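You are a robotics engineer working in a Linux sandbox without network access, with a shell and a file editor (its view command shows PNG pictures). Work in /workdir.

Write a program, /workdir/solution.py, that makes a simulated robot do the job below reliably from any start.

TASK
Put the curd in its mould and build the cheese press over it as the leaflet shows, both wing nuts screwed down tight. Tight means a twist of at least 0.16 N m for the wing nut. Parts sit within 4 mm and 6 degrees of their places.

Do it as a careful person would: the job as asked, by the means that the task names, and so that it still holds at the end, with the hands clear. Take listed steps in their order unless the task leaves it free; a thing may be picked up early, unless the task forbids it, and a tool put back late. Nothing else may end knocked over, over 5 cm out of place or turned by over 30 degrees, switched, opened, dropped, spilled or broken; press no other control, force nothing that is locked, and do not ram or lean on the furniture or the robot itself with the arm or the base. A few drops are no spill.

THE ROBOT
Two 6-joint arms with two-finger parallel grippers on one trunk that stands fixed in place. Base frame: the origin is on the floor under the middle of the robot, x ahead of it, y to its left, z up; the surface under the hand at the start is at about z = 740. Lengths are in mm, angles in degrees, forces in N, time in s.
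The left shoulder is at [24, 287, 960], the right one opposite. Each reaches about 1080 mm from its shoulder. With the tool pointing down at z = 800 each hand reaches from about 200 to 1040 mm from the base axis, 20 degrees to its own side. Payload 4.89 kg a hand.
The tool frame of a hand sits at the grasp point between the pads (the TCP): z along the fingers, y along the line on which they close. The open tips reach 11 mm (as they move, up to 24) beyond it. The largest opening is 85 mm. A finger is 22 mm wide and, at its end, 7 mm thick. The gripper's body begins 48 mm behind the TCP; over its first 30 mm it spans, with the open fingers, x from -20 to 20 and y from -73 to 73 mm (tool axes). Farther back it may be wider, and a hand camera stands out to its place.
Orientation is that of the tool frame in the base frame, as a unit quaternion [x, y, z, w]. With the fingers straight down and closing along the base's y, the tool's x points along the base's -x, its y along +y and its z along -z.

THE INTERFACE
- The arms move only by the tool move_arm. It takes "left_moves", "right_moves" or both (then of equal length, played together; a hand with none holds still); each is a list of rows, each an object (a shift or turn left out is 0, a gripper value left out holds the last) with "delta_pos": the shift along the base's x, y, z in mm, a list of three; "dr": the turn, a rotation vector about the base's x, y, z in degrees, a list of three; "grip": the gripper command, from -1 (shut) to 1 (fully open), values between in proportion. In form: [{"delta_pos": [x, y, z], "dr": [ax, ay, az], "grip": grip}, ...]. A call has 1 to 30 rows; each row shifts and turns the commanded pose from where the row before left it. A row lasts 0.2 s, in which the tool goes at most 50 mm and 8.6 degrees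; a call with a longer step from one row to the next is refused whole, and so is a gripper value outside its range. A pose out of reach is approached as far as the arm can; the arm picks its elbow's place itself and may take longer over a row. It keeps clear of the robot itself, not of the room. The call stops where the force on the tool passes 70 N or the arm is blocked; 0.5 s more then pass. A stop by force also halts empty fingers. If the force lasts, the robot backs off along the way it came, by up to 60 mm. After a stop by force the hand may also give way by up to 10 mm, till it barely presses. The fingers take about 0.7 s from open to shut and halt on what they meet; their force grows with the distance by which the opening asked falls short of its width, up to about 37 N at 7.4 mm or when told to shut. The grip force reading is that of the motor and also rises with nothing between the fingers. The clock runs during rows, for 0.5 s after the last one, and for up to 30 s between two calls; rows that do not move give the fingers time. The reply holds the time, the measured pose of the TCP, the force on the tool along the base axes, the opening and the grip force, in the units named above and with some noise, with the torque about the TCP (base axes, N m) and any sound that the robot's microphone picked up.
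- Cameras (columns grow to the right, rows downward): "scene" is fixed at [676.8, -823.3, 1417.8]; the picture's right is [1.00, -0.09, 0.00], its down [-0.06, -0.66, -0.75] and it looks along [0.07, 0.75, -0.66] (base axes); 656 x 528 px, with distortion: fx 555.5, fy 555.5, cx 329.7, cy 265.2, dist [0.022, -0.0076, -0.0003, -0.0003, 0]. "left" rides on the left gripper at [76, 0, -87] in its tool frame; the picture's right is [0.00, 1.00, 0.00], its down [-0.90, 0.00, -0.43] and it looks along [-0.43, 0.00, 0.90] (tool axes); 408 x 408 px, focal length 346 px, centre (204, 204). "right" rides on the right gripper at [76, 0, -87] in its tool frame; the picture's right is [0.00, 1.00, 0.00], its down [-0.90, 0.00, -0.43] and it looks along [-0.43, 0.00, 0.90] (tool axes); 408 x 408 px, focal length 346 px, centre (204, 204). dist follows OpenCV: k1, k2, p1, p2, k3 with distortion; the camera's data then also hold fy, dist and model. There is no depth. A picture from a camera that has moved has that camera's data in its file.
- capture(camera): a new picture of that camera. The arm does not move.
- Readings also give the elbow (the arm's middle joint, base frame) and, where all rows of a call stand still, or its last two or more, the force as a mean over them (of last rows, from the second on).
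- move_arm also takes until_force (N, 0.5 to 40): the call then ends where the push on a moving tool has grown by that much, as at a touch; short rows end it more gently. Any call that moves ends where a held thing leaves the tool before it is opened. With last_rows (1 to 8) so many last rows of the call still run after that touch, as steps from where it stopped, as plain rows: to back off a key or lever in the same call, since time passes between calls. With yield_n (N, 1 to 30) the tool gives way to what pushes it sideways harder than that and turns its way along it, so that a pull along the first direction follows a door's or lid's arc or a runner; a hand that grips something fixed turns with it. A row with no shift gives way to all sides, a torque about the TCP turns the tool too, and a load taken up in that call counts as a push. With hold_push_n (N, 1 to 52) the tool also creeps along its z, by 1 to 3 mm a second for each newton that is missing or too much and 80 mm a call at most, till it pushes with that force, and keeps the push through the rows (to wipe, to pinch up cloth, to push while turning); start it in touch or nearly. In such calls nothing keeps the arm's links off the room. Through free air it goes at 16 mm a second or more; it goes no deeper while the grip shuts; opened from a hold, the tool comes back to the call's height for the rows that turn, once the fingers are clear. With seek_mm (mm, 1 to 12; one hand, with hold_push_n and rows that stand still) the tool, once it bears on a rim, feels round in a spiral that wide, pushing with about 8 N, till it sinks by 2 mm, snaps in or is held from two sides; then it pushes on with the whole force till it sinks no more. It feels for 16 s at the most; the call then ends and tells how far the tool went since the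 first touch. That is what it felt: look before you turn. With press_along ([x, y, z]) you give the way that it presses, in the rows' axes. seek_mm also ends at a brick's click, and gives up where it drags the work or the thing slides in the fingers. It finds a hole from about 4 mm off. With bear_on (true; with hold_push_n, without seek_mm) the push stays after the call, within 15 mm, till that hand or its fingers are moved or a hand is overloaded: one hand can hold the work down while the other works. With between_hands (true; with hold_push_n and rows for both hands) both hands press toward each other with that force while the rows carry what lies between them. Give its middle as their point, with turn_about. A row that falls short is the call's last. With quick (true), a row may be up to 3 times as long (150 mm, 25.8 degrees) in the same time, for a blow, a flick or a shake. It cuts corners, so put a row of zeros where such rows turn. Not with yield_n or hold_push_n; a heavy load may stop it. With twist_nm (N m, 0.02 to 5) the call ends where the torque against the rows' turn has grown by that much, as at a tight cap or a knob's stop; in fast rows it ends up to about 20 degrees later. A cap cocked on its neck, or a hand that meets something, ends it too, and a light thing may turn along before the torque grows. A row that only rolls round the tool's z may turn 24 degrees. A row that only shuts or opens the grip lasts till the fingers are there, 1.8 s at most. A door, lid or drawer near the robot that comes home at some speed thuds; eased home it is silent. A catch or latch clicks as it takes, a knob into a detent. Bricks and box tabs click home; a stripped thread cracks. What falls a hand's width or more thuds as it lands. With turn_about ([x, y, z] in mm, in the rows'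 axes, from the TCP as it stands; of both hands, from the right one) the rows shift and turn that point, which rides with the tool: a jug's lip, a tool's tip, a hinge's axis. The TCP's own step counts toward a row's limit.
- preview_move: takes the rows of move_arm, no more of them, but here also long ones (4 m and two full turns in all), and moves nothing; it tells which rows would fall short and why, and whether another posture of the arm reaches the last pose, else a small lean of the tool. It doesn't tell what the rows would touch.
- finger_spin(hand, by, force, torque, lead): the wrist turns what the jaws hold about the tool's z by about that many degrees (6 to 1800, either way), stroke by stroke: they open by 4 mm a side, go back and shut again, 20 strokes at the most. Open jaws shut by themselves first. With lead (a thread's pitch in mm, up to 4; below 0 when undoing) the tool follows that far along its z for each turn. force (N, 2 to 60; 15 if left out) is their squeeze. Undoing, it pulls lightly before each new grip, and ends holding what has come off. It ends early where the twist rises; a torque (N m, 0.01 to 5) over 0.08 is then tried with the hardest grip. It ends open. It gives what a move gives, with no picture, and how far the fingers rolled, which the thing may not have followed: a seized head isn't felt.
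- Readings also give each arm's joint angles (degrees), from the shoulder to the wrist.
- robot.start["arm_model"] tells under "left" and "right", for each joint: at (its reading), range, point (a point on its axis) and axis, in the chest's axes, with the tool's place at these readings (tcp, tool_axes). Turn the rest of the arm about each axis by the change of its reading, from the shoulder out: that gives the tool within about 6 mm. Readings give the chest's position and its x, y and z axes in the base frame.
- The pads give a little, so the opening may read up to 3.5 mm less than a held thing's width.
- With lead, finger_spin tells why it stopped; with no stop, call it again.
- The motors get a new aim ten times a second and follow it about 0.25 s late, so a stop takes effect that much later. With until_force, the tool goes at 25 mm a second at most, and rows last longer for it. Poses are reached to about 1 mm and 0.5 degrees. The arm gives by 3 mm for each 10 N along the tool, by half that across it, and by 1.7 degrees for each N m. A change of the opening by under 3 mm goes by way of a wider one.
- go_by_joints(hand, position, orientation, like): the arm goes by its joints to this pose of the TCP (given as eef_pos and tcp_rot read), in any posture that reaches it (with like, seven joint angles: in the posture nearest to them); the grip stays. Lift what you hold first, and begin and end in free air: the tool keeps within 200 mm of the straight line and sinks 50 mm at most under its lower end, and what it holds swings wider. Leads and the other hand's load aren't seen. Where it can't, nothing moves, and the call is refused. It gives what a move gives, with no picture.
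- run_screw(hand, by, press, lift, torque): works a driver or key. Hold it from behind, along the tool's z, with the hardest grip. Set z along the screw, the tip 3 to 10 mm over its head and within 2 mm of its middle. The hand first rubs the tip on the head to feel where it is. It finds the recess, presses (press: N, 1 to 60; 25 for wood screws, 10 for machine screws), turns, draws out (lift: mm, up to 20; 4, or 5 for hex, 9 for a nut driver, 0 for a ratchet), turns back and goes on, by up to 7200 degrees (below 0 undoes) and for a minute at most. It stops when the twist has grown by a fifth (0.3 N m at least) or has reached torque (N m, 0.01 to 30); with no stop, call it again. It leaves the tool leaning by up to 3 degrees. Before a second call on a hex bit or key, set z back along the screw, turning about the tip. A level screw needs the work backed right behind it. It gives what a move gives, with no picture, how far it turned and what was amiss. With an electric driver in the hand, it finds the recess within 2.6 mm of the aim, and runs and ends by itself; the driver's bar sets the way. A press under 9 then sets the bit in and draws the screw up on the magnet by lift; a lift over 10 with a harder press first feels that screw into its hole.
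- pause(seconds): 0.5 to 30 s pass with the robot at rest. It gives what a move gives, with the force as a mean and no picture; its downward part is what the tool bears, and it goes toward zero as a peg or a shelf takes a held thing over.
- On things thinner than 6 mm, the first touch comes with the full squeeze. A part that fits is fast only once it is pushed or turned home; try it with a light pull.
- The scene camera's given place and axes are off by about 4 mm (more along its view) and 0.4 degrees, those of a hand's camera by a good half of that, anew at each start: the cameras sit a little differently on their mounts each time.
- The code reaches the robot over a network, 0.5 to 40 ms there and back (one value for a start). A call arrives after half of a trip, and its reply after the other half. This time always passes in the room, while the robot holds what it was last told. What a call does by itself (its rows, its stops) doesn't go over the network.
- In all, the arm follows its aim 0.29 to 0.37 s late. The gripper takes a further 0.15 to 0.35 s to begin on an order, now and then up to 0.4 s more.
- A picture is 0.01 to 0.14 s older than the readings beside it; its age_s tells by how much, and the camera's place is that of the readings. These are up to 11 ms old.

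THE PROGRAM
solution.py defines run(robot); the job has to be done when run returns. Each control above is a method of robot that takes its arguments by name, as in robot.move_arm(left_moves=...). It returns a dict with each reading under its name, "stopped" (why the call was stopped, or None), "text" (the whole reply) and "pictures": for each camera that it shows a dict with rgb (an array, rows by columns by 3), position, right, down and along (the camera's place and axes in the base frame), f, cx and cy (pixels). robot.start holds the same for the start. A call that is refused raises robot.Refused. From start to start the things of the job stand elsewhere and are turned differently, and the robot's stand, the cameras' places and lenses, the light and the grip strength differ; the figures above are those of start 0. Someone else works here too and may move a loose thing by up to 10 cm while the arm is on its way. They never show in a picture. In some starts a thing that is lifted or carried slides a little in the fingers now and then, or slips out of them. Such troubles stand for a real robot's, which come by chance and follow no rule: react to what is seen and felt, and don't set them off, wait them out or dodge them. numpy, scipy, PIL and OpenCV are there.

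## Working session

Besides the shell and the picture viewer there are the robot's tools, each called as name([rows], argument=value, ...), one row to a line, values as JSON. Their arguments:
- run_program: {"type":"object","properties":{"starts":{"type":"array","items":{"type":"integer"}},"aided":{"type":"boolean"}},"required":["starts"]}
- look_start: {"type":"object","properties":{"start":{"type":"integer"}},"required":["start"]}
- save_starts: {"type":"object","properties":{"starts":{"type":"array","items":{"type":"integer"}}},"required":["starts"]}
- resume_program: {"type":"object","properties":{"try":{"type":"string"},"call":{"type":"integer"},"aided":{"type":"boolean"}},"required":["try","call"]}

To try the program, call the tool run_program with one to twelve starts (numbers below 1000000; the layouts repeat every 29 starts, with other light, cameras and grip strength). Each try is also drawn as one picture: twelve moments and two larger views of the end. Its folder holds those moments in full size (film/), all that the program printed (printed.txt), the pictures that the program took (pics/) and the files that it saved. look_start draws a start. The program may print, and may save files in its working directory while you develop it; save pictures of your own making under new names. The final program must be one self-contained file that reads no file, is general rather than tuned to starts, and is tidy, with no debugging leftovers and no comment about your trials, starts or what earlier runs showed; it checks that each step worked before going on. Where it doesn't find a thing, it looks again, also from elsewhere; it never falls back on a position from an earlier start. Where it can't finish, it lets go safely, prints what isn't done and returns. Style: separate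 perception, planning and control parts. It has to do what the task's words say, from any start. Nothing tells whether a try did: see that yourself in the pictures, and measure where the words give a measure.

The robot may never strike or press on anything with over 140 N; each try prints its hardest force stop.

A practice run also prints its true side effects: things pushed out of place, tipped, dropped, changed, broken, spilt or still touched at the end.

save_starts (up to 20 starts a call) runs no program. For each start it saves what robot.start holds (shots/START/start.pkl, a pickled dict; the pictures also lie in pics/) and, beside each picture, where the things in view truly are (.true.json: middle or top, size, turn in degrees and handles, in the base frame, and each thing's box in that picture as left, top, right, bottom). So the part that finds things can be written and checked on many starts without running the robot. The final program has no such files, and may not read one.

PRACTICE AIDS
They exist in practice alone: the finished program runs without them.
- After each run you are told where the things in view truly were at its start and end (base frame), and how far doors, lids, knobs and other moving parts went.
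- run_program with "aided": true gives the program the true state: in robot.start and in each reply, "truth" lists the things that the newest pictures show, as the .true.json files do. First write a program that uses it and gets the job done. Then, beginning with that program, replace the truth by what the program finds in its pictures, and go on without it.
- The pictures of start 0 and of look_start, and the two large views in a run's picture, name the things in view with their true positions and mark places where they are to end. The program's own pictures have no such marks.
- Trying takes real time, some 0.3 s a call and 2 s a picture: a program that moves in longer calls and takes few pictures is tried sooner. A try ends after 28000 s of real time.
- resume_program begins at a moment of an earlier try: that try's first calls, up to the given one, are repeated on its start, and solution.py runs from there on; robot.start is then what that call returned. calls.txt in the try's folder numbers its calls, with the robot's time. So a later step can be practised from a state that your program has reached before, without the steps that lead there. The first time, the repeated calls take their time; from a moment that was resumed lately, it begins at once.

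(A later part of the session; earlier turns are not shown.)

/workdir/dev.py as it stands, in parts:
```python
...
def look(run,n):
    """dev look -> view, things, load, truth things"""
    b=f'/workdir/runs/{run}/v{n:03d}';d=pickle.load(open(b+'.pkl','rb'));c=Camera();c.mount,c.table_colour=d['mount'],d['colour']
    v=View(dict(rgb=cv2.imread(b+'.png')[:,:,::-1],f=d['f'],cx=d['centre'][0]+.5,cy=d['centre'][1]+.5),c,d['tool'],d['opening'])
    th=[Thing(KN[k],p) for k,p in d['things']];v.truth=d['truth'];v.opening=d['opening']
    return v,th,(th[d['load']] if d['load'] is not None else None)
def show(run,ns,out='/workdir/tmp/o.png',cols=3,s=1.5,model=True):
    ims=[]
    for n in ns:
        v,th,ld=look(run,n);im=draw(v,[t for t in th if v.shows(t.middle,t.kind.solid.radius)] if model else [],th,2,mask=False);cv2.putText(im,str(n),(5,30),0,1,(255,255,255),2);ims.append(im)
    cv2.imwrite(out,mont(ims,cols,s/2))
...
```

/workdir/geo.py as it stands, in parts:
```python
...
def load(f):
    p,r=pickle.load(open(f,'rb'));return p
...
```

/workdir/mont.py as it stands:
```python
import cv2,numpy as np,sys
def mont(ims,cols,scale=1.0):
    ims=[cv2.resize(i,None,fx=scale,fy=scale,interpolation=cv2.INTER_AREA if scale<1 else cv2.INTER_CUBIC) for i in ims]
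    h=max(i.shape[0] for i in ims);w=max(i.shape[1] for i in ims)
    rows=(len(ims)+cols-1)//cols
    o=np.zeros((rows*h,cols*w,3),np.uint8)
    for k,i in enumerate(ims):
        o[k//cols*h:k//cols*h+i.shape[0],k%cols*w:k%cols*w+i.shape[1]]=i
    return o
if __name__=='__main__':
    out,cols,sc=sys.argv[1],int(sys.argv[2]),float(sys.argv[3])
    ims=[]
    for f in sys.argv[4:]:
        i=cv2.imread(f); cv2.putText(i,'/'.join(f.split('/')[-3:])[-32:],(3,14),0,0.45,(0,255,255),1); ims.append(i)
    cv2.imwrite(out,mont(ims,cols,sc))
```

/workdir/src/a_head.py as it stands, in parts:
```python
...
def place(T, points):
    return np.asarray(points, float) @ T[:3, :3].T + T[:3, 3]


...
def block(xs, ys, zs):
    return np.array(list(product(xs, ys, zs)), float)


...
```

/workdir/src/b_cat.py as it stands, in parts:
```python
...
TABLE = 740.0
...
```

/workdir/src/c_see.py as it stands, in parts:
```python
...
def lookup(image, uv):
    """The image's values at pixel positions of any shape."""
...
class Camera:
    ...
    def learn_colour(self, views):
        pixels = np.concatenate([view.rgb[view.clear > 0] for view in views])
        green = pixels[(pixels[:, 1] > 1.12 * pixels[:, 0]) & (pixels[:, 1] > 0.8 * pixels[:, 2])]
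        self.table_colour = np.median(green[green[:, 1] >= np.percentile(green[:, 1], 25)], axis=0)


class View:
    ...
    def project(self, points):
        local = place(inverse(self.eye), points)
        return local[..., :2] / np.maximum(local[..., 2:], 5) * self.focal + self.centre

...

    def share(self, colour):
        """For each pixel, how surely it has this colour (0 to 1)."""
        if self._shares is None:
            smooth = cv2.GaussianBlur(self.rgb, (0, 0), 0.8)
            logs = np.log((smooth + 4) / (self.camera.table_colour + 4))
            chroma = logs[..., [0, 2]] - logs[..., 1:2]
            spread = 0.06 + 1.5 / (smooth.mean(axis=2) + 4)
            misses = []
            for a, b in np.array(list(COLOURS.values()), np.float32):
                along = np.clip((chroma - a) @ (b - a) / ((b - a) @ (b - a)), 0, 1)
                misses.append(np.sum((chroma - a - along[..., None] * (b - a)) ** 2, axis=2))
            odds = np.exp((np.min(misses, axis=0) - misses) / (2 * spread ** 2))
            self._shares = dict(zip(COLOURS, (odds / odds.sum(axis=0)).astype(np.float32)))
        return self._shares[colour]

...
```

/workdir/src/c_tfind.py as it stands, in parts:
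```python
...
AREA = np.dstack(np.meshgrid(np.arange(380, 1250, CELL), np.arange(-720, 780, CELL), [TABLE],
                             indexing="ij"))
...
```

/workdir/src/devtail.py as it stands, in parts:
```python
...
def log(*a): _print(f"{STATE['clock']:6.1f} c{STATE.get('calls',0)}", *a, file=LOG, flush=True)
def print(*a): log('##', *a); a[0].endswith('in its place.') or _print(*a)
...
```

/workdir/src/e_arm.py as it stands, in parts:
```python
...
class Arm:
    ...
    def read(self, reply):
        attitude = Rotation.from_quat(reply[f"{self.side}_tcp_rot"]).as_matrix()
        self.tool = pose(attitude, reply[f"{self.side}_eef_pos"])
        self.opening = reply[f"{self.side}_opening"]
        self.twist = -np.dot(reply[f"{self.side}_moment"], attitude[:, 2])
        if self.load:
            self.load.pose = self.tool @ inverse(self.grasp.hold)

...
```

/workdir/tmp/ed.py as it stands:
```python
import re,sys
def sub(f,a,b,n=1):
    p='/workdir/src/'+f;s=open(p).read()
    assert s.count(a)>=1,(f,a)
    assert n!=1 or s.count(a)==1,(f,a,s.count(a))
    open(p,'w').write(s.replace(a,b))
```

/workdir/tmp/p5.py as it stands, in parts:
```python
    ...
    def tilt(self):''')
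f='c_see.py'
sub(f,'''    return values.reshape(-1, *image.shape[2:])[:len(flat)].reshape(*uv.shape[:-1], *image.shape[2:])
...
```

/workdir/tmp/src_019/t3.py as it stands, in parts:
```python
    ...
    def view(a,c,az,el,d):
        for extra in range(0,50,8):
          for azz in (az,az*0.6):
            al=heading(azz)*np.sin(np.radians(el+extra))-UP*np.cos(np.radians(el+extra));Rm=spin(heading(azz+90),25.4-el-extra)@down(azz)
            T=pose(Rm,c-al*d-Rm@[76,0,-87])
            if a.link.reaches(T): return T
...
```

run_program(starts=[87,91,92,93,97,100,102,103,104,105,106,111], aided=true)

```text
start 87: the program ran to its end; ended at 1182 s after 666 calls; force stops 0; side effects: none; picture: runs/021_start87/film.png
truly, at the start (base frame, mm): press base middle [734.0, -45.0, 850.0], turned -90.0 degrees; whey pan middle [733.0, 191.0, 751.0], turned -78.0 degrees; cheese mould middle [639.0, 335.0, 777.0], turned 143.0 degrees; wrapped curd middle [621.0, 91.0, 767.0], turned 179.0 degrees; follower disc middle [888.0, 278.0, 756.0], turned 134.0 degrees; blue pusher middle [838.0, 365.0, 758.0], turned -139.0 degrees; press bar middle [865.0, -318.0, 748.0], turned -104.0 degrees; press spring middle [895.0, -57.0, 754.0], turned -61.0 degrees; thick washer middle [657.0, -363.0, 760.0], turned -67.0 degrees; press bar middle [915.0, -162.0, 748.0], turned -174.0 degrees; press spring middle [632.0, -182.0, 754.0], turned 28.0 degrees; thick washer middle [705.0, -342.0, 760.0], turned -67.0 degrees; wing nut middle [595.0, -344.0, 751.0], turned 7.0 degrees; wing nut middle [770.0, -456.0, 747.0], turned 16.0 degrees; peg board middle [681.0, -353.0, 752.0], turned -67.0 degrees; curd saucer middle [870.0, 160.0, 748.0], turned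 -90.0 degrees
truly, at the end (base frame, mm): press base middle [734.0, -45.0, 850.0], turned -90.0 degrees; whey pan middle [735.0, -46.0, 785.0], turned -141.0 degrees; cheese mould middle [735.0, -45.0, 815.0], turned 101.0 degrees; wrapped curd middle [734.0, -45.0, 809.0], turned 161.0 degrees; follower disc middle [735.0, -45.0, 852.0], turned 111.0 degrees; blue pusher middle [735.0, -45.0, 866.0], turned -177.0 degrees; press bar middle [734.0, -45.0, 936.0], turned -90.0 degrees; thick washer middle [734.0, -123.0, 946.0], turned -74.0 degrees; press bar middle [734.0, -44.0, 892.0], turned -90.0 degrees; thick washer middle [734.0, 33.0, 946.0], turned -61.0 degrees; wing nut middle [734.0, -123.0, 961.0], turned 167.0 degrees; wing nut middle [734.0, 33.0, 961.0], turned 134.0 degrees; peg board middle [681.0, -353.0, 752.0], turned -67.0 degrees
A wing nut holds against 0.27 N m.
A wing nut holds against 0.27 N m.
A wing nut holds against 0.27 N m.
The press is built and tight.

start 91: the program ran to its end; ended at 1145 s after 597 calls; force stops 0; side effects: none; picture: runs/021_start91/film.png
truly, at the start (base frame, mm): press base middle [728.0, 45.0, 850.0], turned -86.0 degrees; whey pan middle [796.0, 425.0, 751.0], turned -164.0 degrees; cheese mould middle [632.0, 232.0, 777.0], turned -126.0 degrees; wrapped curd middle [889.0, 81.0, 767.0], turned 53.0 degrees; follower disc middle [604.0, 508.0, 756.0], turned 142.0 degrees; blue pusher middle [691.0, 384.0, 758.0], turned -95.0 degrees; press bar middle [775.0, -212.0, 748.0], turned -115.0 degrees; press spring middle [842.0, -29.0, 754.0], turned 107.0 degrees; thick washer middle [569.0, -199.0, 760.0], turned -101.0 degrees; press bar middle [804.0, -387.0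, 748.0], turned 161.0 degrees; press spring middle [617.0, 122.0, 754.0], turned 145.0 degrees; thick washer middle [620.0, -209.0, 760.0], turned -101.0 degrees; wing nut middle [900.0, -304.0, 751.0], turned -154.0 degrees; wing nut middle [744.0, -265.0, 767.0], turned -47.0 degrees; curd saucer middle [820.0, 260.0, 748.0], turned -90.0 degrees; peg board middle [594.0, -204.0, 752.0], turned -101.0 degrees
truly, at the end (base frame, mm): press base middle [728.0, 45.0, 850.0], turned -86.0 degrees; whey pan middle [796.0, 425.0, 751.0], turned -164.0 degrees; cheese mould middle [632.0, 232.0, 777.0], turned -126.0 degrees; wrapped curd middle [889.0, 81.0, 767.0], turned 53.0 degrees; follower disc middle [604.0, 508.0, 756.0], turned 142.0 degrees; blue pusher middle [691.0, 384.0, 758.0], turned -95.0 degrees; press bar middle [775.0, -212.0, 748.0], turned -115.0 degrees; press spring middle [842.0, -29.0, 754.0], turned 107.0 degrees; thick washer middle [569.0, -199.0, 760.0], turned -101.0 degrees; press bar middle [804.0, -387.0, 748.0], turned 161.0 degrees; press spring middle [617.0, 122.0, 754.0], turned 145.0 degrees; thick washer middle [620.0, -209.0, 760.0], turned -101.0 degrees; wing nut middle [900.0, -304.0, 751.0], turned -154.0 degrees; wing nut middle [744.0, -265.0, 767.0], turned -47.0 degrees; peg board middle [594.0, -204.0, 752.0], turned -101.0 degrees
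The job has to stop: a follower is nowhere to be seen.
Not done: fitting a pan, fitting a mould, fitting a curd, fitting a follower, fitting a pusher, fitting a bar, fitting a spring, fitting a spring, fitting a bar, fitting a washer, fitting a washer, fitting a wing nut, fitting a wing nut, tightening a wing nut, tightening a wing nut.

start 92: the program ran to its end; ended at 1516 s after 839 calls; force stops 0; side effects: none; picture: runs/021_start92/film.png
truly, at the start (base frame, mm): press base middle [691.0, -70.0, 850.0], turned -12.0 degrees; whey pan middle [570.0, 279.0, 751.0], turned 55.0 degrees; cheese mould middle [752.0, 400.0, 777.0], turned -90.0 degrees; wrapped curd middle [797.0, 120.0, 767.0], turned -30.0 degrees; follower disc middle [613.0, 132.0, 756.0], turned -10.0 degrees; blue pusher middle [898.0, 452.0, 758.0], turned -39.0 degrees; press bar middle [770.0, -275.0, 748.0], turned -84.0 degrees; press spring middle [840.0, 37.0, 754.0], turned 77.0 degrees; thick washer middle [649.0, -270.0, 760.0], turned -90.0 degrees; press bar middle [858.0, -383.0, 748.0], turned -84.0 degrees; press spring middle [758.0, -402.0, 754.0], turned -151.0 degrees; thick washer middle [701.0, -270.0, 760.0], turned -90.0 degrees; wing nut middle [603.0, -235.0, 751.0], turned -101.0 degrees; wing nut middle [939.0, -109.0, 751.0], turned -135.0 degrees; peg board middle [675.0, -270.0, 752.0], turned -90.0 degrees; curd saucer middle [794.0, 209.0, 748.0], turned -116.0 degrees
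truly, at the end (base frame, mm): press base middle [691.0, -70.0, 850.0], turned -12.0 degrees; whey pan middle [691.0, -70.0, 785.0], turned 12.0 degrees; cheese mould middle [691.0, -69.0, 815.0], turned -145.0 degrees; follower disc middle [691.0, -70.0, 852.0], turned -39.0 degrees; blue pusher middle [690.0, -70.0, 866.0], turned -94.0 degrees; press bar middle [690.0, -70.0, 936.0], turned 169.0 degrees; thick washer middle [614.0, -54.0, 946.0], turned -103.0 degrees; press bar middle [691.0, -70.0, 892.0], turned -11.0 degrees; thick washer middle [768.0, -86.0, 946.0], turned -148.0 degrees; wing nut middle [768.0, -86.0, 961.0], turned -34.0 degrees; wing nut middle [615.0, -54.0, 961.0], turned -54.0 degrees; peg board middle [675.0, -270.0, 752.0], turned -90.0 degrees
The mould was 3.2 mm off the middle.
The bar has slipped from the fingers.
A wing nut holds against 0.28 N m.
A wing nut holds against 0.26 N m.
A wing nut holds against 0.28 N m.
The press is built and tight.

start 93: the program ran to its end; ended at 1635 s after 907 calls; force stops 0; side effects: none; picture: runs/021_start93/film.png
truly, at the start (base frame, mm): press base middle [811.0, -53.0, 850.0], turned -119.0 degrees; whey pan middle [733.0, 431.0, 751.0], turned -30.0 degrees; cheese mould middle [631.0, 119.0, 777.0], turned 129.0 degrees; wrapped curd middle [637.0, -148.0, 767.0], turned -85.0 degrees; follower disc middle [734.0, 199.0, 756.0], turned 162.0 degrees; blue pusher middle [857.0, 388.0, 758.0], turned 158.0 degrees; press bar middle [880.0, -323.0, 748.0], turned 124.0 degrees; press spring middle [676.0, 32.0, 754.0], turned 85.0 degrees; thick washer middle [701.0, -307.0, 760.0], turned -88.0 degrees; press bar middle [763.0, -507.0, 748.0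], turned 32.0 degrees; press spring middle [646.0, -242.0, 754.0], turned -14.0 degrees; thick washer middle [753.0, -305.0, 760.0], turned -88.0 degrees; wing nut middle [880.0, -342.0, 767.0], turned 83.0 degrees; wing nut middle [945.0, -365.0, 751.0], turned 144.0 degrees; peg board middle [727.0, -306.0, 752.0], turned -88.0 degrees; curd saucer middle [870.0, 160.0, 748.0], turned -90.0 degrees
truly, at the end (base frame, mm): press base middle [742.0, -40.0, 850.0], turned -155.0 degrees; whey pan middle [742.0, -39.0, 785.0], turned -92.0 degrees; cheese mould middle [741.0, -41.0, 815.0], turned 120.0 degrees; follower disc middle [742.0, -41.0, 852.0], turned 145.0 degrees; blue pusher middle [741.0, -42.0, 866.0], turned 120.0 degrees; press bar middle [742.0, -40.0, 936.0], turned -155.0 degrees; thick washer middle [671.0, -73.0, 946.0], turned -117.0 degrees; press bar middle [741.0, -40.0, 892.0], turned 25.0 degrees; press spring middle [671.0, -74.0, 914.0], turned -7.0 degrees; thick washer middle [812.0, -7.0, 946.0], turned -120.0 degrees; wing nut middle [813.0, -8.0, 961.0], turned -29.0 degrees; wing nut middle [671.0, -73.0, 961.0], turned -9.0 degrees
The spring has shifted in the fingers.
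A wing nut holds against 0.26 N m.
A wing nut holds against 0.27 N m.
A wing nut holds against 0.27 N m.
The press is built and tight.

start 97: the program ran to its end; ended at 1405 s after 787 calls; force stops 0; side effects: none; picture: runs/021_start97/film.png
truly, at the start (base frame, mm): press base middle [789.0, 51.0, 850.0], turned -89.0 degrees; whey pan middle [606.0, 137.0, 751.0], turned -25.0 degrees; cheese mould middle [712.0, 278.0, 777.0], turned -162.0 degrees; wrapped curd middle [931.0, 121.0, 767.0], turned 132.0 degrees; follower disc middle [1020.0, 410.0, 756.0], turned 50.0 degrees; blue pusher middle [1028.0, 257.0, 758.0], turned -133.0 degrees; press bar middle [837.0, -207.0, 748.0], turned -90.0 degrees; press spring middle [809.0, -83.0, 754.0], turned -101.0 degrees; thick washer middle [680.0, -198.0, 760.0], turned -103.0 degrees; press bar middle [916.0, -110.0, 748.0], turned -74.0 degrees; press spring middle [935.0, -300.0, 754.0], turned -7.0 degrees; thick washer middle [731.0, -209.0, 760.0], turned -103.0 degrees; wing nut middle [893.0, -213.0, 751.0], turned 47.0 degrees; wing nut middle [937.0, -42.0, 751.0], turned -48.0 degrees; peg board middle [705.0, -203.0, 752.0], turned -103.0 degrees; curd saucer middle [870.0, 260.0, 748.0], turned -90.0 degrees
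truly, at the end (base frame, mm): press base middle [789.0, 51.0, 850.0], turned -89.0 degrees; whey pan middle [789.0, 51.0, 785.0], turned -73.0 degrees; cheese mould middle [789.0, 52.0, 815.0], turned 167.0 degrees; follower disc middle [789.0, 51.0, 852.0], turned 20.0 degrees; blue pusher middle [789.0, 52.0, 866.0], turned -157.0 degrees; press bar middle [789.0, 52.0, 892.0], turned 91.0 degrees; press spring middle [788.0, 129.0, 914.0], turned -122.0 degrees; thick washer middle [788.0, 129.0, 946.0], turned -63.0 degrees; press bar middle [789.0, 52.0, 936.0], turned 91.0 degrees; press spring middle [789.0, -26.0, 914.0], turned -1.0 degrees; thick washer middle [790.0, -27.0, 946.0], turned -66.0 degrees; wing nut middle [789.0, -27.0, 961.0], turned 175.0 degrees; wing nut middle [788.0, 129.0, 961.0], turned 133.0 degrees
A wing nut holds against 0.26 N m.
A wing nut holds against 0.27 N m.
A wing nut holds against 0.28 N m.
The press is built and tight.

start 100: the program ran to its end; ended at 898 s after 457 calls; force stops 0; side effects: press mould on the floor; picture: runs/021_start100/film.png
truly, at the start (base frame, mm): press base middle [814.0, 90.0, 850.0], turned 97.0 degrees; whey pan middle [665.0, 174.0, 751.0], turned -174.0 degrees; cheese mould middle [706.0, 298.0, 777.0], turned 102.0 degrees; wrapped curd middle [812.0, 257.0, 767.0], turned -110.0 degrees; follower disc middle [685.0, 403.0, 756.0], turned 34.0 degrees; blue pusher middle [720.0, 517.0, 758.0], turned 15.0 degrees; press bar middle [884.0, -177.0, 748.0], turned -86.0 degrees; press spring middle [1015.0, 97.0, 754.0], turned -71.0 degrees; thick washer middle [747.0, -206.0, 760.0], turned -97.0 degrees; press bar middle [958.0, -223.0, 748.0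], turned 93.0 degrees; press spring middle [870.0, -116.0, 770.0], turned -160.0 degrees; thick washer middle [799.0, -213.0, 760.0], turned -97.0 degrees; wing nut middle [953.0, -73.0, 751.0], turned -163.0 degrees; wing nut middle [669.0, -285.0, 751.0], turned -14.0 degrees; peg board middle [773.0, -209.0, 752.0], turned -97.0 degrees; curd saucer middle [920.0, 310.0, 748.0], turned -90.0 degrees
truly, at the end (base frame, mm): press base middle [809.0, 104.0, 850.0], turned 94.0 degrees; whey pan middle [809.0, 104.0, 785.0], turned -146.0 degrees; cheese mould middle [24.0, 544.0, 37.0], turned 142.0 degrees; wrapped curd middle [812.0, 257.0, 767.0], turned -110.0 degrees; follower disc middle [685.0, 403.0, 756.0], turned 34.0 degrees; blue pusher middle [720.0, 517.0, 758.0], turned 15.0 degrees; press bar middle [884.0, -177.0, 748.0], turned -86.0 degrees; press spring middle [1015.0, 97.0, 754.0], turned -71.0 degrees; thick washer middle [747.0, -206.0, 760.0], turned -97.0 degrees; press bar middle [958.0, -223.0, 748.0], turned 93.0 degrees; press spring middle [870.0, -116.0, 770.0], turned -160.0 degrees; thick washer middle [799.0, -213.0, 760.0], turned -97.0 degrees; wing nut middle [953.0, -73.0, 751.0], turned -163.0 degrees; wing nut middle [669.0, -285.0, 751.0], turned -14.0 degrees
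The pan is no longer where it was.
The mould has slipped from the fingers.
The mould lies where no hand can take it.
The left arm was held up on its way.
The left arm was held up on its way.
The left arm was held up on its way.
The left arm was held up on its way.
The left arm was held up on its way.
The left arm was held up on its way.
The left arm was held up on its way.
The job has to stop: a step has failed too often.
Not done: fitting a mould, fitting a curd, fitting a follower, fitting a pusher, fitting a bar, fitting a spring, fitting a spring, fitting a bar, fitting a washer, fitting a washer, fitting a wing nut, fitting a wing nut, tightening a wing nut, tightening a wing nut.

start 102: the program ran to its end; ended at 1252 s after 689 calls; force stops 0; side effects: none; picture: runs/021_start102/film.png
truly, at the start (base frame, mm): press base middle [750.0, -77.0, 850.0], turned -110.0 degrees; whey pan middle [576.0, 87.0, 751.0], turned 13.0 degrees; cheese mould middle [665.0, 395.0, 777.0], turned 109.0 degrees; wrapped curd middle [945.0, -4.0, 767.0], turned -18.0 degrees; follower disc middle [685.0, 135.0, 756.0], turned -176.0 degrees; blue pusher middle [814.0, 341.0, 758.0], turned -104.0 degrees; press bar middle [810.0, -357.0, 748.0], turned 90.0 degrees; press spring middle [590.0, -133.0, 754.0], turned -107.0 degrees; thick washer middle [658.0, -373.0, 760.0], turned -86.0 degrees; press bar middle [921.0, -192.0, 748.0], turned 110.0 degrees; press spring middle [586.0, -261.0, 754.0], turned 118.0 degrees; thick washer middle [710.0, -369.0, 760.0], turned -86.0 degrees; wing nut middle [852.0, -434.0, 751.0], turned 10.0 degrees; wing nut middle [798.0, -361.0, 767.0], turned -13.0 degrees; peg board middle [684.0, -371.0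, 752.0], turned -86.0 degrees; curd saucer middle [820.0, 160.0, 748.0], turned -90.0 degrees
truly, at the end (base frame, mm): press base middle [750.0, -77.0, 850.0], turned -111.0 degrees; whey pan middle [749.0, -77.0, 785.0], turned -8.0 degrees; cheese mould middle [750.0, -77.0, 815.0], turned 41.0 degrees; follower disc middle [750.0, -77.0, 852.0], turned 173.0 degrees; blue pusher middle [750.0, -78.0, 866.0], turned -126.0 degrees; press bar middle [750.0, -77.0, 936.0], turned -111.0 degrees; thick washer middle [723.0, -149.0, 946.0], turned -66.0 degrees; press bar middle [750.0, -77.0, 892.0], turned -110.0 degrees; press spring middle [723.0, -150.0, 914.0], turned 132.0 degrees; thick washer middle [777.0, -4.0, 946.0], turned -55.0 degrees; wing nut middle [723.0, -150.0, 961.0], turned 165.0 degrees; wing nut middle [778.0, -4.0, 961.0], turned 163.0 degrees; peg board middle [684.0, -371.0, 752.0], turned -86.0 degrees
The bar is no longer where it was.
A wing nut holds against 0.27 N m.
A wing nut holds against 0.26 N m.
A wing nut holds against 0.28 N m.
The press is built and tight.

start 103: the program ran to its end; ended at 1583 s after 888 calls; force stops 0; side effects: none; picture: runs/021_start103/film.png
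truly, at the start (base frame, mm): press base middle [861.0, 46.0, 850.0], turned 170.0 degrees; whey pan middle [653.0, 35.0, 751.0], turned 43.0 degrees; cheese mould middle [665.0, 402.0, 777.0], turned -135.0 degrees; wrapped curd middle [799.0, 368.0, 767.0], turned 142.0 degrees; follower disc middle [731.0, 194.0, 756.0], turned -13.0 degrees; blue pusher middle [896.0, 470.0, 758.0], turned 97.0 degrees; press bar middle [654.0, -414.0, 748.0], turned 105.0 degrees; press spring middle [790.0, -402.0, 754.0], turned -52.0 degrees; thick washer middle [743.0, -214.0, 760.0], turned -93.0 degrees; press bar middle [940.0, -296.0, 748.0], turned 112.0 degrees; press spring middle [697.0, -16.0, 754.0], turned -33.0 degrees; thick washer middle [795.0, -217.0, 760.0], turned -93.0 degrees; wing nut middle [956.0, -167.0, 751.0], turned -9.0 degrees; wing nut middle [632.0, -303.0, 748.0], turned -166.0 degrees; peg board middle [769.0, -216.0, 752.0], turned -93.0 degrees; curd saucer middle [870.0, 210.0, 748.0], turned -90.0 degrees
truly, at the end (base frame, mm): press base middle [753.0, 55.0, 850.0], turned 153.0 degrees; whey pan middle [754.0, 56.0, 785.0], turned 51.0 degrees; cheese mould middle [753.0, 56.0, 815.0], turned -137.0 degrees; follower disc middle [753.0, 55.0, 852.0], turned -7.0 degrees; blue pusher middle [753.0, 56.0, 866.0], turned 84.0 degrees; press bar middle [754.0, 55.0, 936.0], turned 153.0 degrees; thick washer middle [822.0, 21.0, 946.0], turned -90.0 degrees; press bar middle [754.0, 55.0, 892.0], turned 153.0 degrees; thick washer middle [684.0, 90.0, 946.0], turned -89.0 degrees; wing nut middle [823.0, 20.0, 961.0], turned 135.0 degrees; wing nut middle [684.0, 90.0, 961.0], turned 0.0 degrees
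A wing nut holds against 0.26 N m.
A wing nut holds against 0.26 N m.
A wing nut holds against 0.30 N m.
The press is built and tight.

start 104: the program ran to its end; ended at 1620 s after 870 calls; force stops 0; side effects: none; picture: runs/021_start104/film.png
truly, at the start (base frame, mm): press base middle [833.0, 129.0, 850.0], turned -118.0 degrees; whey pan middle [616.0, 408.0, 751.0], turned 157.0 degrees; cheese mould middle [658.0, 568.0, 777.0], turned 35.0 degrees; wrapped curd middle [651.0, 235.0, 767.0], turned 27.0 degrees; follower disc middle [851.0, 559.0, 756.0], turned 112.0 degrees; blue pusher middle [759.0, 399.0, 758.0], turned 59.0 degrees; press bar middle [867.0, -279.0, 748.0], turned 34.0 degrees; press spring middle [813.0, -116.0, 754.0], turned -170.0 degrees; thick washer middle [738.0, -166.0, 760.0], turned -66.0 degrees; press bar middle [907.0, -113.0, 748.0], turned 75.0 degrees; press spring middle [675.0, 55.0, 754.0], turned 71.0 degrees; thick washer middle [785.0, -144.0, 760.0], turned -66.0 degrees; wing nut middle [933.0, -147.0, 752.0], turned -17.0 degrees; wing nut middle [826.0, -253.0, 752.0], turned 107.0 degrees; peg board middle [762.0, -155.0, 752.0], turned -66.0 degrees
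truly, at the end (base frame, mm): press base middle [833.0, 129.0, 850.0], turned -118.0 degrees; whey pan middle [834.0, 129.0, 785.0], turned 148.0 degrees; cheese mould middle [834.0, 129.0, 815.0], turned 17.0 degrees; follower disc middle [833.0, 129.0, 852.0], turned 90.0 degrees; blue pusher middle [834.0, 129.0, 866.0], turned 51.0 degrees; press bar middle [833.0, 129.0, 892.0], turned -118.0 degrees; press spring middle [870.0, 198.0, 914.0], turned -166.0 degrees; thick washer middle [797.0, 61.0, 946.0], turned -62.0 degrees; press bar middle [833.0, 130.0, 936.0], turned 62.0 degrees; press spring middle [797.0, 61.0, 914.0], turned 79.0 degrees; thick washer middle [871.0, 198.0, 946.0], turned -15.0 degrees; wing nut middle [796.0, 60.0, 961.0], turned 132.0 degrees; wing nut middle [871.0, 198.0, 961.0], turned -39.0 degrees
The mould was 3.6 mm off the middle.
A wing nut holds against 0.29 N m.
A wing nut holds against 0.36 N m.
A wing nut holds against 0.37 N m.
The press is built and tight.

start 105: the program ran to its end; ended at 1247 s after 690 calls; force stops 0; side effects: none; picture: runs/021_start105/film.png
truly, at the start (base frame, mm): press base middle [810.0, 14.0, 850.0], turned -99.0 degrees; whey pan middle [717.0, 260.0, 751.0], turned -164.0 degrees; cheese mould middle [893.0, 388.0, 777.0], turned 160.0 degrees; wrapped curd middle [655.0, -90.0, 767.0], turned 174.0 degrees; follower disc middle [960.0, 84.0, 756.0], turned -73.0 degrees; blue pusher middle [706.0, 467.0, 758.0], turned 105.0 degrees; press bar middle [833.0, -256.0, 748.0], turned -88.0 degrees; press spring middle [770.0, -353.0, 754.0], turned -20.0 degrees; thick washer middle [691.0, -273.0, 760.0], turned -97.0 degrees; press bar middle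 [1030.0, -264.0, 748.0], turned -152.0 degrees; press spring middle [997.0, 8.0, 754.0], turned 38.0 degrees; thick washer middle [742.0, -279.0, 760.0], turned -97.0 degrees; wing nut middle [683.0, -143.0, 747.0], turned -172.0 degrees; wing nut middle [615.0, -318.0, 751.0], turned -103.0 degrees; peg board middle [717.0, -276.0, 752.0], turned -97.0 degrees
truly, at the end (base frame, mm): press base middle [810.0, 14.0, 850.0], turned -99.0 degrees; whey pan middle [809.0, 13.0, 785.0], turned -133.0 degrees; cheese mould middle [809.0, 16.0, 815.0], turned 107.0 degrees; wrapped curd middle [809.0, 16.0, 809.0], turned -175.0 degrees; follower disc middle [809.0, 14.0, 852.0], turned -38.0 degrees; blue pusher middle [809.0, 15.0, 866.0], turned 47.0 degrees; press bar middle [809.0, 14.0, 892.0], turned -99.0 degrees; thick washer middle [797.0, -63.0, 946.0], turned -122.0 degrees; press bar middle [809.0, 14.0, 936.0], turned -99.0 degrees; thick washer middle [861.0, 133.0, 742.0], turned 12.0 degrees; wing nut middle [683.0, -143.0, 747.0], turned -172.0 degrees; wing nut middle [615.0, -318.0, 751.0], turned -103.0 degrees
The washer has slipped from the fingers.
The washer lies where no hand can take it.
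The washer lies where no hand can take it.
The washer did not sit right in the fingers.
The washer is no longer where it was.
The washer did not sit right in the fingers.
The washer lies where no hand can take it.
The washer lies where no hand can take it.
The job has to stop: a step has failed too often.
Not done: fitting a washer, fitting a wing nut, fitting a wing nut, tightening a wing nut, tightening a wing nut.

start 106: the program ran to its end; ended at 1585 s after 845 calls; force stops 1, the hardest at 70 N; side effects: none; picture: runs/021_start106/film.png
truly, at the start (base frame, mm): press base middle [647.0, 31.0, 850.0], turned 13.0 degrees; whey pan middle [796.0, 472.0, 751.0], turned 93.0 degrees; cheese mould middle [619.0, 266.0, 777.0], turned 4.0 degrees; wrapped curd middle [762.0, 191.0, 767.0], turned -147.0 degrees; follower disc middle [674.0, 511.0, 756.0], turned 16.0 degrees; blue pusher middle [537.0, 329.0, 758.0], turned -3.0 degrees; press bar middle [518.0, -201.0, 748.0], turned -102.0 degrees; press spring middle [794.0, -92.0, 754.0], turned 144.0 degrees; thick washer middle [612.0, -180.0, 760.0], turned -89.0 degrees; press bar middle [821.0, -214.0, 748.0], turned 166.0 degrees; press spring middle [712.0, -109.0, 748.0], turned 93.0 degrees; thick washer middle [664.0, -178.0, 760.0], turned -89.0 degrees; wing nut middle [723.0, -160.0, 748.0], turned -175.0 degrees; wing nut middle [563.0, -217.0, 747.0], turned 20.0 degrees; curd saucer middle [770.0, 310.0, 748.0], turned -90.0 degrees; peg board middle [638.0, -179.0, 752.0], turned -89.0 degrees
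truly, at the end (base frame, mm): press base middle [645.0, 30.0, 850.0], turned 14.0 degrees; whey pan middle [645.0, 30.0, 785.0], turned 39.0 degrees; cheese mould middle [644.0, 30.0, 815.0], turned -23.0 degrees; follower disc middle [645.0, 31.0, 852.0], turned -30.0 degrees; blue pusher middle [645.0, 30.0, 866.0], turned -34.0 degrees; press bar middle [644.0, 30.0, 892.0], turned 14.0 degrees; press bar middle [644.0, 30.0, 936.0], turned -166.0 degrees; thick washer middle [720.0, 49.0, 946.0], turned -105.0 degrees; wing nut middle [720.0, 50.0, 961.0], turned -180.0 degrees
The wing nut did not sit right in the fingers.
The wing nut did not sit right in the fingers.
A wing nut holds against 0.29 N m.
A wing nut holds against 0.28 N m.
A wing nut holds against 0.27 N m.
The press is built and tight.

start 111: the program ran to its end; ended at 1268 s after 689 calls; force stops 0; side effects: none; picture: runs/021_start111/film.png
truly, at the start (base frame, mm): press base middle [736.0, -60.0, 850.0], turned 39.0 degrees; whey pan middle [632.0, 144.0, 751.0], turned -96.0 degrees; cheese mould middle [509.0, 142.0, 777.0], turned -119.0 degrees; wrapped curd middle [843.0, 292.0, 767.0], turned -151.0 degrees; follower disc middle [635.0, 372.0, 756.0], turned 68.0 degrees; blue pusher middle [751.0, 273.0, 758.0], turned -66.0 degrees; press bar middle [752.0, -361.0, 748.0], turned -80.0 degrees; press spring middle [699.0, -209.0, 754.0], turned -116.0 degrees; thick washer middle [583.0, -307.0, 760.0], turned -89.0 degrees; press bar middle [852.0, -300.0, 748.0], turned -79.0 degrees; press spring middle [563.0, -93.0, 754.0], turned -103.0 degrees; thick washer middle [635.0, -306.0, 760.0], turned -89.0 degrees; wing nut middle [647.0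, -457.0, 751.0], turned -143.0 degrees; wing nut middle [548.0, -153.0, 751.0], turned 105.0 degrees; peg board middle [609.0, -307.0, 752.0], turned -89.0 degrees; curd saucer middle [770.0, 160.0, 748.0], turned -90.0 degrees
truly, at the end (base frame, mm): press base middle [736.0, -61.0, 850.0], turned 39.0 degrees; whey pan middle [736.0, -62.0, 785.0], turned -104.0 degrees; cheese mould middle [736.0, -62.0, 815.0], turned -124.0 degrees; follower disc middle [736.0, -62.0, 852.0], turned 39.0 degrees; blue pusher middle [735.0, -62.0, 866.0], turned -123.0 degrees; press bar middle [736.0, -61.0, 892.0], turned 39.0 degrees; thick washer middle [676.0, -110.0, 946.0], turned -95.0 degrees; press bar middle [736.0, -62.0, 936.0], turned 39.0 degrees; thick washer middle [797.0, -12.0, 946.0], turned -108.0 degrees; wing nut middle [796.0, -12.0, 961.0], turned -1.0 degrees; wing nut middle [675.0, -111.0, 961.0], turned -54.0 degrees; peg board middle [609.0, -307.0, 752.0], turned -89.0 degrees
A wing nut holds against 0.26 N m.
A wing nut holds against 0.27 N m.
A wing nut holds against 0.27 N m.
The press is built and tight.
```

```bash
cd /workdir; grep -E "recognise|map|> search|> sweep|##" runs/021_start91/log.txt | cut -c1-170 | head -40; cat > tmp/e3.py <<'EOF'
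exec(open('dev.py').read())
run='021_start91'
vs=[look(run,n)[0] for n in range(1,9)]
c=look(run,30)[0].camera
ims=[]
for n in (3,4,11,12,19,20):
    v=look(run,n)[0];im=(v.rgb[:,:,::-1]).astype(np.uint8).copy();uv=v.project(np.array([604,508,756.]));cv2.circle(im,tuple(int(x) for x in uv),45,(0,0,255),1);cv2.putText(im,str(n),(5,30),0,1,(255,255,255),2);ims.append(im)
cv2.imwrite('tmp/o.png',mont(ims,3,1))
EOF
python3 tmp/e3.py
```

```text
   0.0 c0 > sweep 
  40.4 c26 > sweep 
  90.2 c52 > sweep 
 190.9 c98 > search pan
 206.5 c107   recognise 1.3s pan q0.40 [1024.5  -54.1  765.7] z775.5 tilt162.5 yaw-10.1 | err[ 228.5 -479.1   14.7] foot740.0 tilt0 yaw-164.0
 220.9 c116   recognise 1.1s pan q0.45 [975.5 -64.2 791.5] z794.4 tilt106.5 yaw90.6 | err[ 179.5 -489.2   40.5] foot740.0 tilt0 yaw-164.0
 234.1 c125   recognise 1.1s pan q0.37 [1055.2  -77.   787.6] z784.6 tilt73.2 yaw-177.0 | err[ 259.2 -502.    36.6] foot740.0 tilt0 yaw-164.0
 234.1 c125 > sweep 
 298.7 c161   recognise 1.1s pan q0.47 [1047.4  -96.9  788.2] z786.3 tilt79.4 yaw153.9 | err[ 251.4 -521.9   37.2] foot740.0 tilt0 yaw-164.0
 313.6 c170   recognise 1.4s pan q0.42 [1026.  -103.7  793.3] z796.0 tilt105.1 yaw175.5 | err[ 230.  -528.7   42.3] foot740.0 tilt0 yaw-164.0
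 328.2 c179   recognise 1.4s pan q0.46 [962.3 -26.  789.8] z795.3 tilt122.6 yaw80.8 | err[ 166.3 -451.    38.8] foot740.0 tilt0 yaw-164.0
 328.2 c179 > sweep 
 396.4 c215   recognise 1.4s pan q0.49 [1054.1  -97.8  793.2] z791.6 tilt80.9 yaw17.6 | err[ 258.1 -522.8   42.2] foot740.0 tilt0 yaw-164.0
 409.7 c224   recognise 1.4s pan q0.53 [964.5 105.2 789.6] z795.3 tilt123.9 yaw-174.8 | err[ 168.5 -319.8   38.6] foot740.0 tilt0 yaw-164.0
 422.4 c233   recognise 1.5s pan q0.59 [958.5 -16.3 787.4] z793.7 tilt127.7 yaw-84.5 | err[ 162.5 -441.3   36.4] foot740.0 tilt0 yaw-164.0
 422.4 c233 > search mould
 438.0 c242   recognise 2.2s mould q0.25 [1154.9 -439.4  783.9] z795.6 tilt108.6 yaw-33.8 | err[ 522.9 -671.4    6.9] foot740.0 tilt0 yaw-126.0
 454.4 c251   recognise 2.0s mould q0.43 [1002.1  -61.8  790.8] z820.3 tilt142.8 yaw-125.8 | err[ 370.1 -293.8   13.8] foot740.0 tilt0 yaw-126.0
 470.6 c260   recognise 2.2s mould q0.34 [1011.4  -67.6  780.7] z743.7 tilt0.0 yaw133.7 | err[ 379.4 -299.6    3.7] foot740.0 tilt0 yaw-126.0
 470.6 c260 > sweep 
 536.8 c296   recognise 2.2s mould q0.24 [1155.5 -451.6  782.7] z771.1 tilt71.8 yaw175.5 | err[ 523.5 -683.6    5.7] foot740.0 tilt0 yaw-126.0
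 554.4 c305   recognise 2.2s mould q0.45 [1005.   -70.1  779.3] z786.7 tilt101.5 yaw170.4 | err[ 373.  -302.1    2.3] foot740.0 tilt0 yaw-126.0
 570.8 c314   recognise 2.2s mould q0.43 [979.1 -30.8 794.1] z767.2 tilt43.4 yaw17.2 | err[ 347.1 -262.8   17.1] foot740.0 tilt0 yaw-126.0
 570.8 c314 > sweep 
 638.0 c350   recognise 2.1s mould q0.38 [1010.9  -83.4  777.9] z781.6 tilt95.8 yaw84.4 | err[ 378.9 -315.4    0.9] foot740.0 tilt0 yaw-126.0
 651.3 c359   recognise 2.2s mould q0.46 [1000.4  103.   790.4] z807.9 tilt118.3 yaw68.5 | err[ 368.4 -129.    13.4] foot740.0 tilt0 yaw-126.0
 664.8 c368   recognise 2.4s mould q0.46 [998.   82.9 790.1] z771.1 tilt59.1 yaw94.2 | err[ 366.  -149.1   13.1] foot740.0 tilt0 yaw-126.0
 664.8 c368 > sweep 
 733.5 c404   recognise 2.5s mould q0.44 [1004.6  -71.6  781.1] z790.4 tilt104.5 yaw-6.2 | err[ 372.6 -303.6    4.1] foot740.0 tilt0 yaw-126.0
 733.5 c404 > search follower
 754.6 c413   recognise 2.6s follower q0.10 [ 601.9 -276.6  756.5] z740.0 tilt0.0 yaw3.5 | err[  -2.1 -784.6    0.5] foot740.0 tilt0 yaw142.0
 783.1 c423   recognise 2.5s follower q0.11 [ 601.2 -277.9  756.5] z740.0 tilt0.0 yaw78.7 | err[  -2.8 -785.9    0.5] foot740.0 tilt0 yaw142.0
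 811.7 c433   recognise 2.6s follower q0.11 [ 585.8 -132.   756.5] z740.0 tilt0.0 yaw-9.0 | err[ -18.2 -640.     0.5] foot740.0 tilt0 yaw142.0
 811.7 c433 > sweep 
 877.5 c468   recognise 2.6s follower q0.14 [ 565.3 -248.2  760.3] z770.0 tilt126.0 yaw136.6 | err[ -38.7 -756.2    4.3] foot740.0 tilt0 yaw142.0
 906.3 c478   recognise 2.7s follower q0.13 [ 602.2 -222.9  762.2] z771.8 tilt125.4 yaw50.1 | err[  -1.8 -730.9    6.2] foot740.0 tilt0 yaw142.0
 935.7 c488   recognise 2.5s follower q0.16 [ 604.2 -129.7  765.6] z771.5 tilt111.1 yaw-22.0 | err[   0.2 -637.7    9.6] foot740.0 tilt0 yaw142.0
 935.7 c488 > sweep 
1004.4 c524   recognise 2.5s follower q0.17 [747.  -30.6 760.1] z743.6 tilt0.0 yaw173.4 | err[ 143.  -538.6    4.1] foot740.0 tilt0 yaw142.0
1021.0 c533   recognise 2.2s follower q0.19 [702.  -31.4 756.5] z740.0 tilt0.0 yaw-8.7 | err[  98.  -539.4    0.5] foot740.0 tilt0 yaw142.0
```

View /workdir/tmp/o.png

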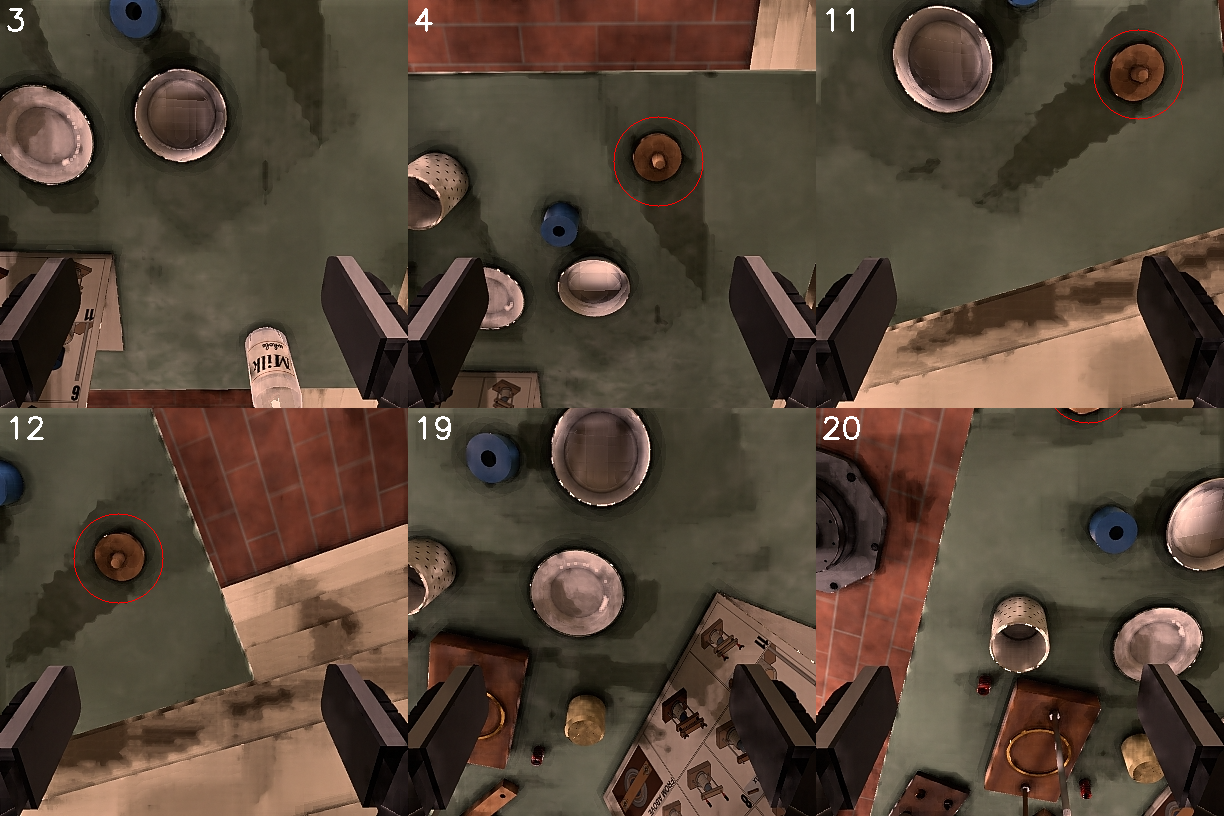

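```bash
cd /workdir; export OMP_NUM_THREADS=1; cat > tmp/e4.py <<'EOF'
exec(open('dev.py').read())
def mode_colour(views):
    px=np.concatenate([lookup(v.rgb,v.project(AREA))[(lookup(v.clear,v.project(AREA))>0.9)&(AREA[...,0]>500)&(AREA[...,0]<950)&(np.abs(AREA[...,1])<450)] for v in views])
    ch=np.log((px[:,[0,2]]+4)/(px[:,1:2]+4));c=np.median(ch,axis=0)
    for _ in range(5):
        near=np.linalg.norm(ch-c,axis=1)<0.1;c=np.median(ch[near],axis=0)
    g=px[near];return np.median(g[g[:,1]>=np.percentile(g[:,1],25)],axis=0),near.mean()
rows=[]
for d in sorted(glob.glob('runs/01[89]_start*')+glob.glob('runs/02*_start*')):
    run=d[5:]
    for ns in ((1,2,3,4),(5,6,7,8)):
        vs=[look(run,n)[0] for n in ns]
        late=[look(run,n) for n in range(27,9,-1) if pickle.load(open(f'{d}/v{n:03d}.pkl','rb'))['side']==('left' if ns[0]==1 else 'right')][0][0]
        old=late.camera.table_colour;new,f=mode_colour(vs)
        lo,ln=np.log(old[[0,2]]/old[1]),np.log(new[[0,2]]/new[1]);rows.append([*ln,new[1],f,np.linalg.norm(lo-ln)])
        if np.linalg.norm(lo-ln)>0.025: print(run,ns[0],old,new,lo,ln,round(f,2))
a=np.array(rows);print(len(a),a.min(0),a.max(0),a.mean(0),a.std(0))
EOF
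python3 tmp/e4.py
```

```text
018_start0 5 [ 85. 109. 111.] [66.79 87.38 87.5 ] [-0.25  0.02] [-0.27  0.  ] 0.57
019_start17 1 [50. 66. 64.] [52.57 68.96 68.65] [-0.28 -0.03] [-0.27 -0.  ] 0.56
019_start20 5 [ 90. 112. 109.] [70.8  88.88 84.  ] [-0.22 -0.03] [-0.23 -0.06] 0.68
021_start103 1 [61. 76. 70.] [66.02 84.   78.64] [-0.22 -0.08] [-0.24 -0.07] 0.58
021_start91 1 [29. 35. 38.] [78.62 74.32 58.62] [-0.19  0.08] [ 0.06 -0.24] 0.62
80 [-0.4  -0.24 63.49  0.43  0.  ] [  0.06   0.02 121.88   0.8    0.4 ] [-0.24 -0.04 83.66  0.64  0.02] [ 0.05  0.04 12.99  0.07  0.04]
```

```bash
cd /workdir/tmp; cat > p6.py <<'EOF'
from ed import sub
sub('c_see.py','''        pixels = np.concatenate([view.rgb[view.clear > 0] for view in views])
        green = pixels[(pixels[:, 1] > 1.12 * pixels[:, 0]) & (pixels[:, 1] > 0.8 * pixels[:, 2])]
        self.table_colour = np.median(green[green[:, 1] >= np.percentile(green[:, 1], 25)], axis=0)
''','''        """Takes the table's colour to be the commonest one over the work place."""
        ground = block(range(520, 950, 4), range(-500, 500, 4), (TABLE,))
        pixels = np.concatenate([view.colours_at(ground) for view in views])
        hues = np.log((pixels[:, [0, 2]] + 4) / (pixels[:, 1:2] + 4))
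        counts, edges = np.histogramdd(hues, bins=100, range=[(-1, 1)] * 2)
        peak = np.unravel_index(ndimage.gaussian_filter(counts, 2.5).argmax(), counts.shape)
        pixels = pixels[np.linalg.norm(hues - edges[0][list(peak)] - 0.01, axis=1) < 0.1]
        unshaded = pixels[:, 1] >= np.percentile(pixels[:, 1], 25)
        self.table_colour = np.median(pixels[unshaded], axis=0)
''')
sub('c_see.py','''    def share(self, colour):''','''    def colours_at(self, points):
        """The colours of those of the points that are in the picture."""
        uv = self.project(points)
        return lookup(self.rgb, uv)[lookup(self.clear, uv) > 0.9]

    def share(self, colour):''')
EOF
python3 p6.py; cd ..; n=$(grep -n "mould has slipped" runs/021_start100/log.txt | cut -d: -f1); sed -n "$((n-14)),$((n+45))p" runs/021_start100/log.txt | grep -v -E "^ *[0-9.]+ c[0-9]+ +(look|[lr] n[0-9]+ .*w8[45])" | cut -c1-210
```

```text
 432.1 c223   refit 0.0s mould q0.81 [706.5 298.5 777. ] z740.0 tilt0.0 yaw12.9 | err[0.5 0.5 0. ] foot740.0 tilt0 yaw102.0
 437.1 c227   refit 0.0s mould q0.82 [706.6 298.5 777. ] z740.0 tilt0.0 yaw12.9 | err[0.6 0.5 0. ] foot740.0 tilt0 yaw102.0
 442.8 c232    l n1 d[0. 0. 0.] a0.0  -> [706.1 298.2 798.4] F[ 0.6 -0.6  0.6] M[0.01, -0.01, -0.04] w68.0 g31.5  
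 444.3 c233    l n4 d[ 0.  0. 15.] a0.0 {'until_force': 9.0} -> [706.8 297.8 812.7] F[ 0.7 -1.1 -0.1] M[-0.02, -0.03, 0.01] w68.0 g31.3  
 444.3 c233 > put_on  mould
 447.0 c234    l n22 d[ 102.4 -194.    65.5] a23.7  -> [725.5 259.7 997.5] F[ 0.8  1.5 -1.5] M[-0.1, 0.0, 0.01] w0.0 g25.3 STOP stopped in row 10 (left hand): the held thing left the tool; the commanded pose is
 448.6 c235 ## The mould has slipped from the fingers.
 453.0 c238 > search mould 
 465.8 c247 > inspect mould
 483.6 c256   recognise 2.3s mould q0.31 [826.1  83.2 786.1] z751.8 tilt22.1 yaw-175.8 | err[ 802.1 -460.8  749.1] foot0.0 tilt0 yaw142.0
 483.6 c256 > inspect mould
 500.4 c265   recognise 2.5s mould q0.12 [1024.7   80.1  790.9] z812.3 tilt125.5 yaw67.3 | err[1000.7 -463.9  753.9] foot0.0 tilt0 yaw142.0
 500.4 c265 > inspect mould
 530.9 c276   recognise 2.5s mould q0.20 [815.3  61.6 777. ] z740.0 tilt0.0 yaw56.2 | err[ 791.3 -482.4  740. ] foot0.0 tilt0 yaw142.0
 530.9 c276 > sweep 
```

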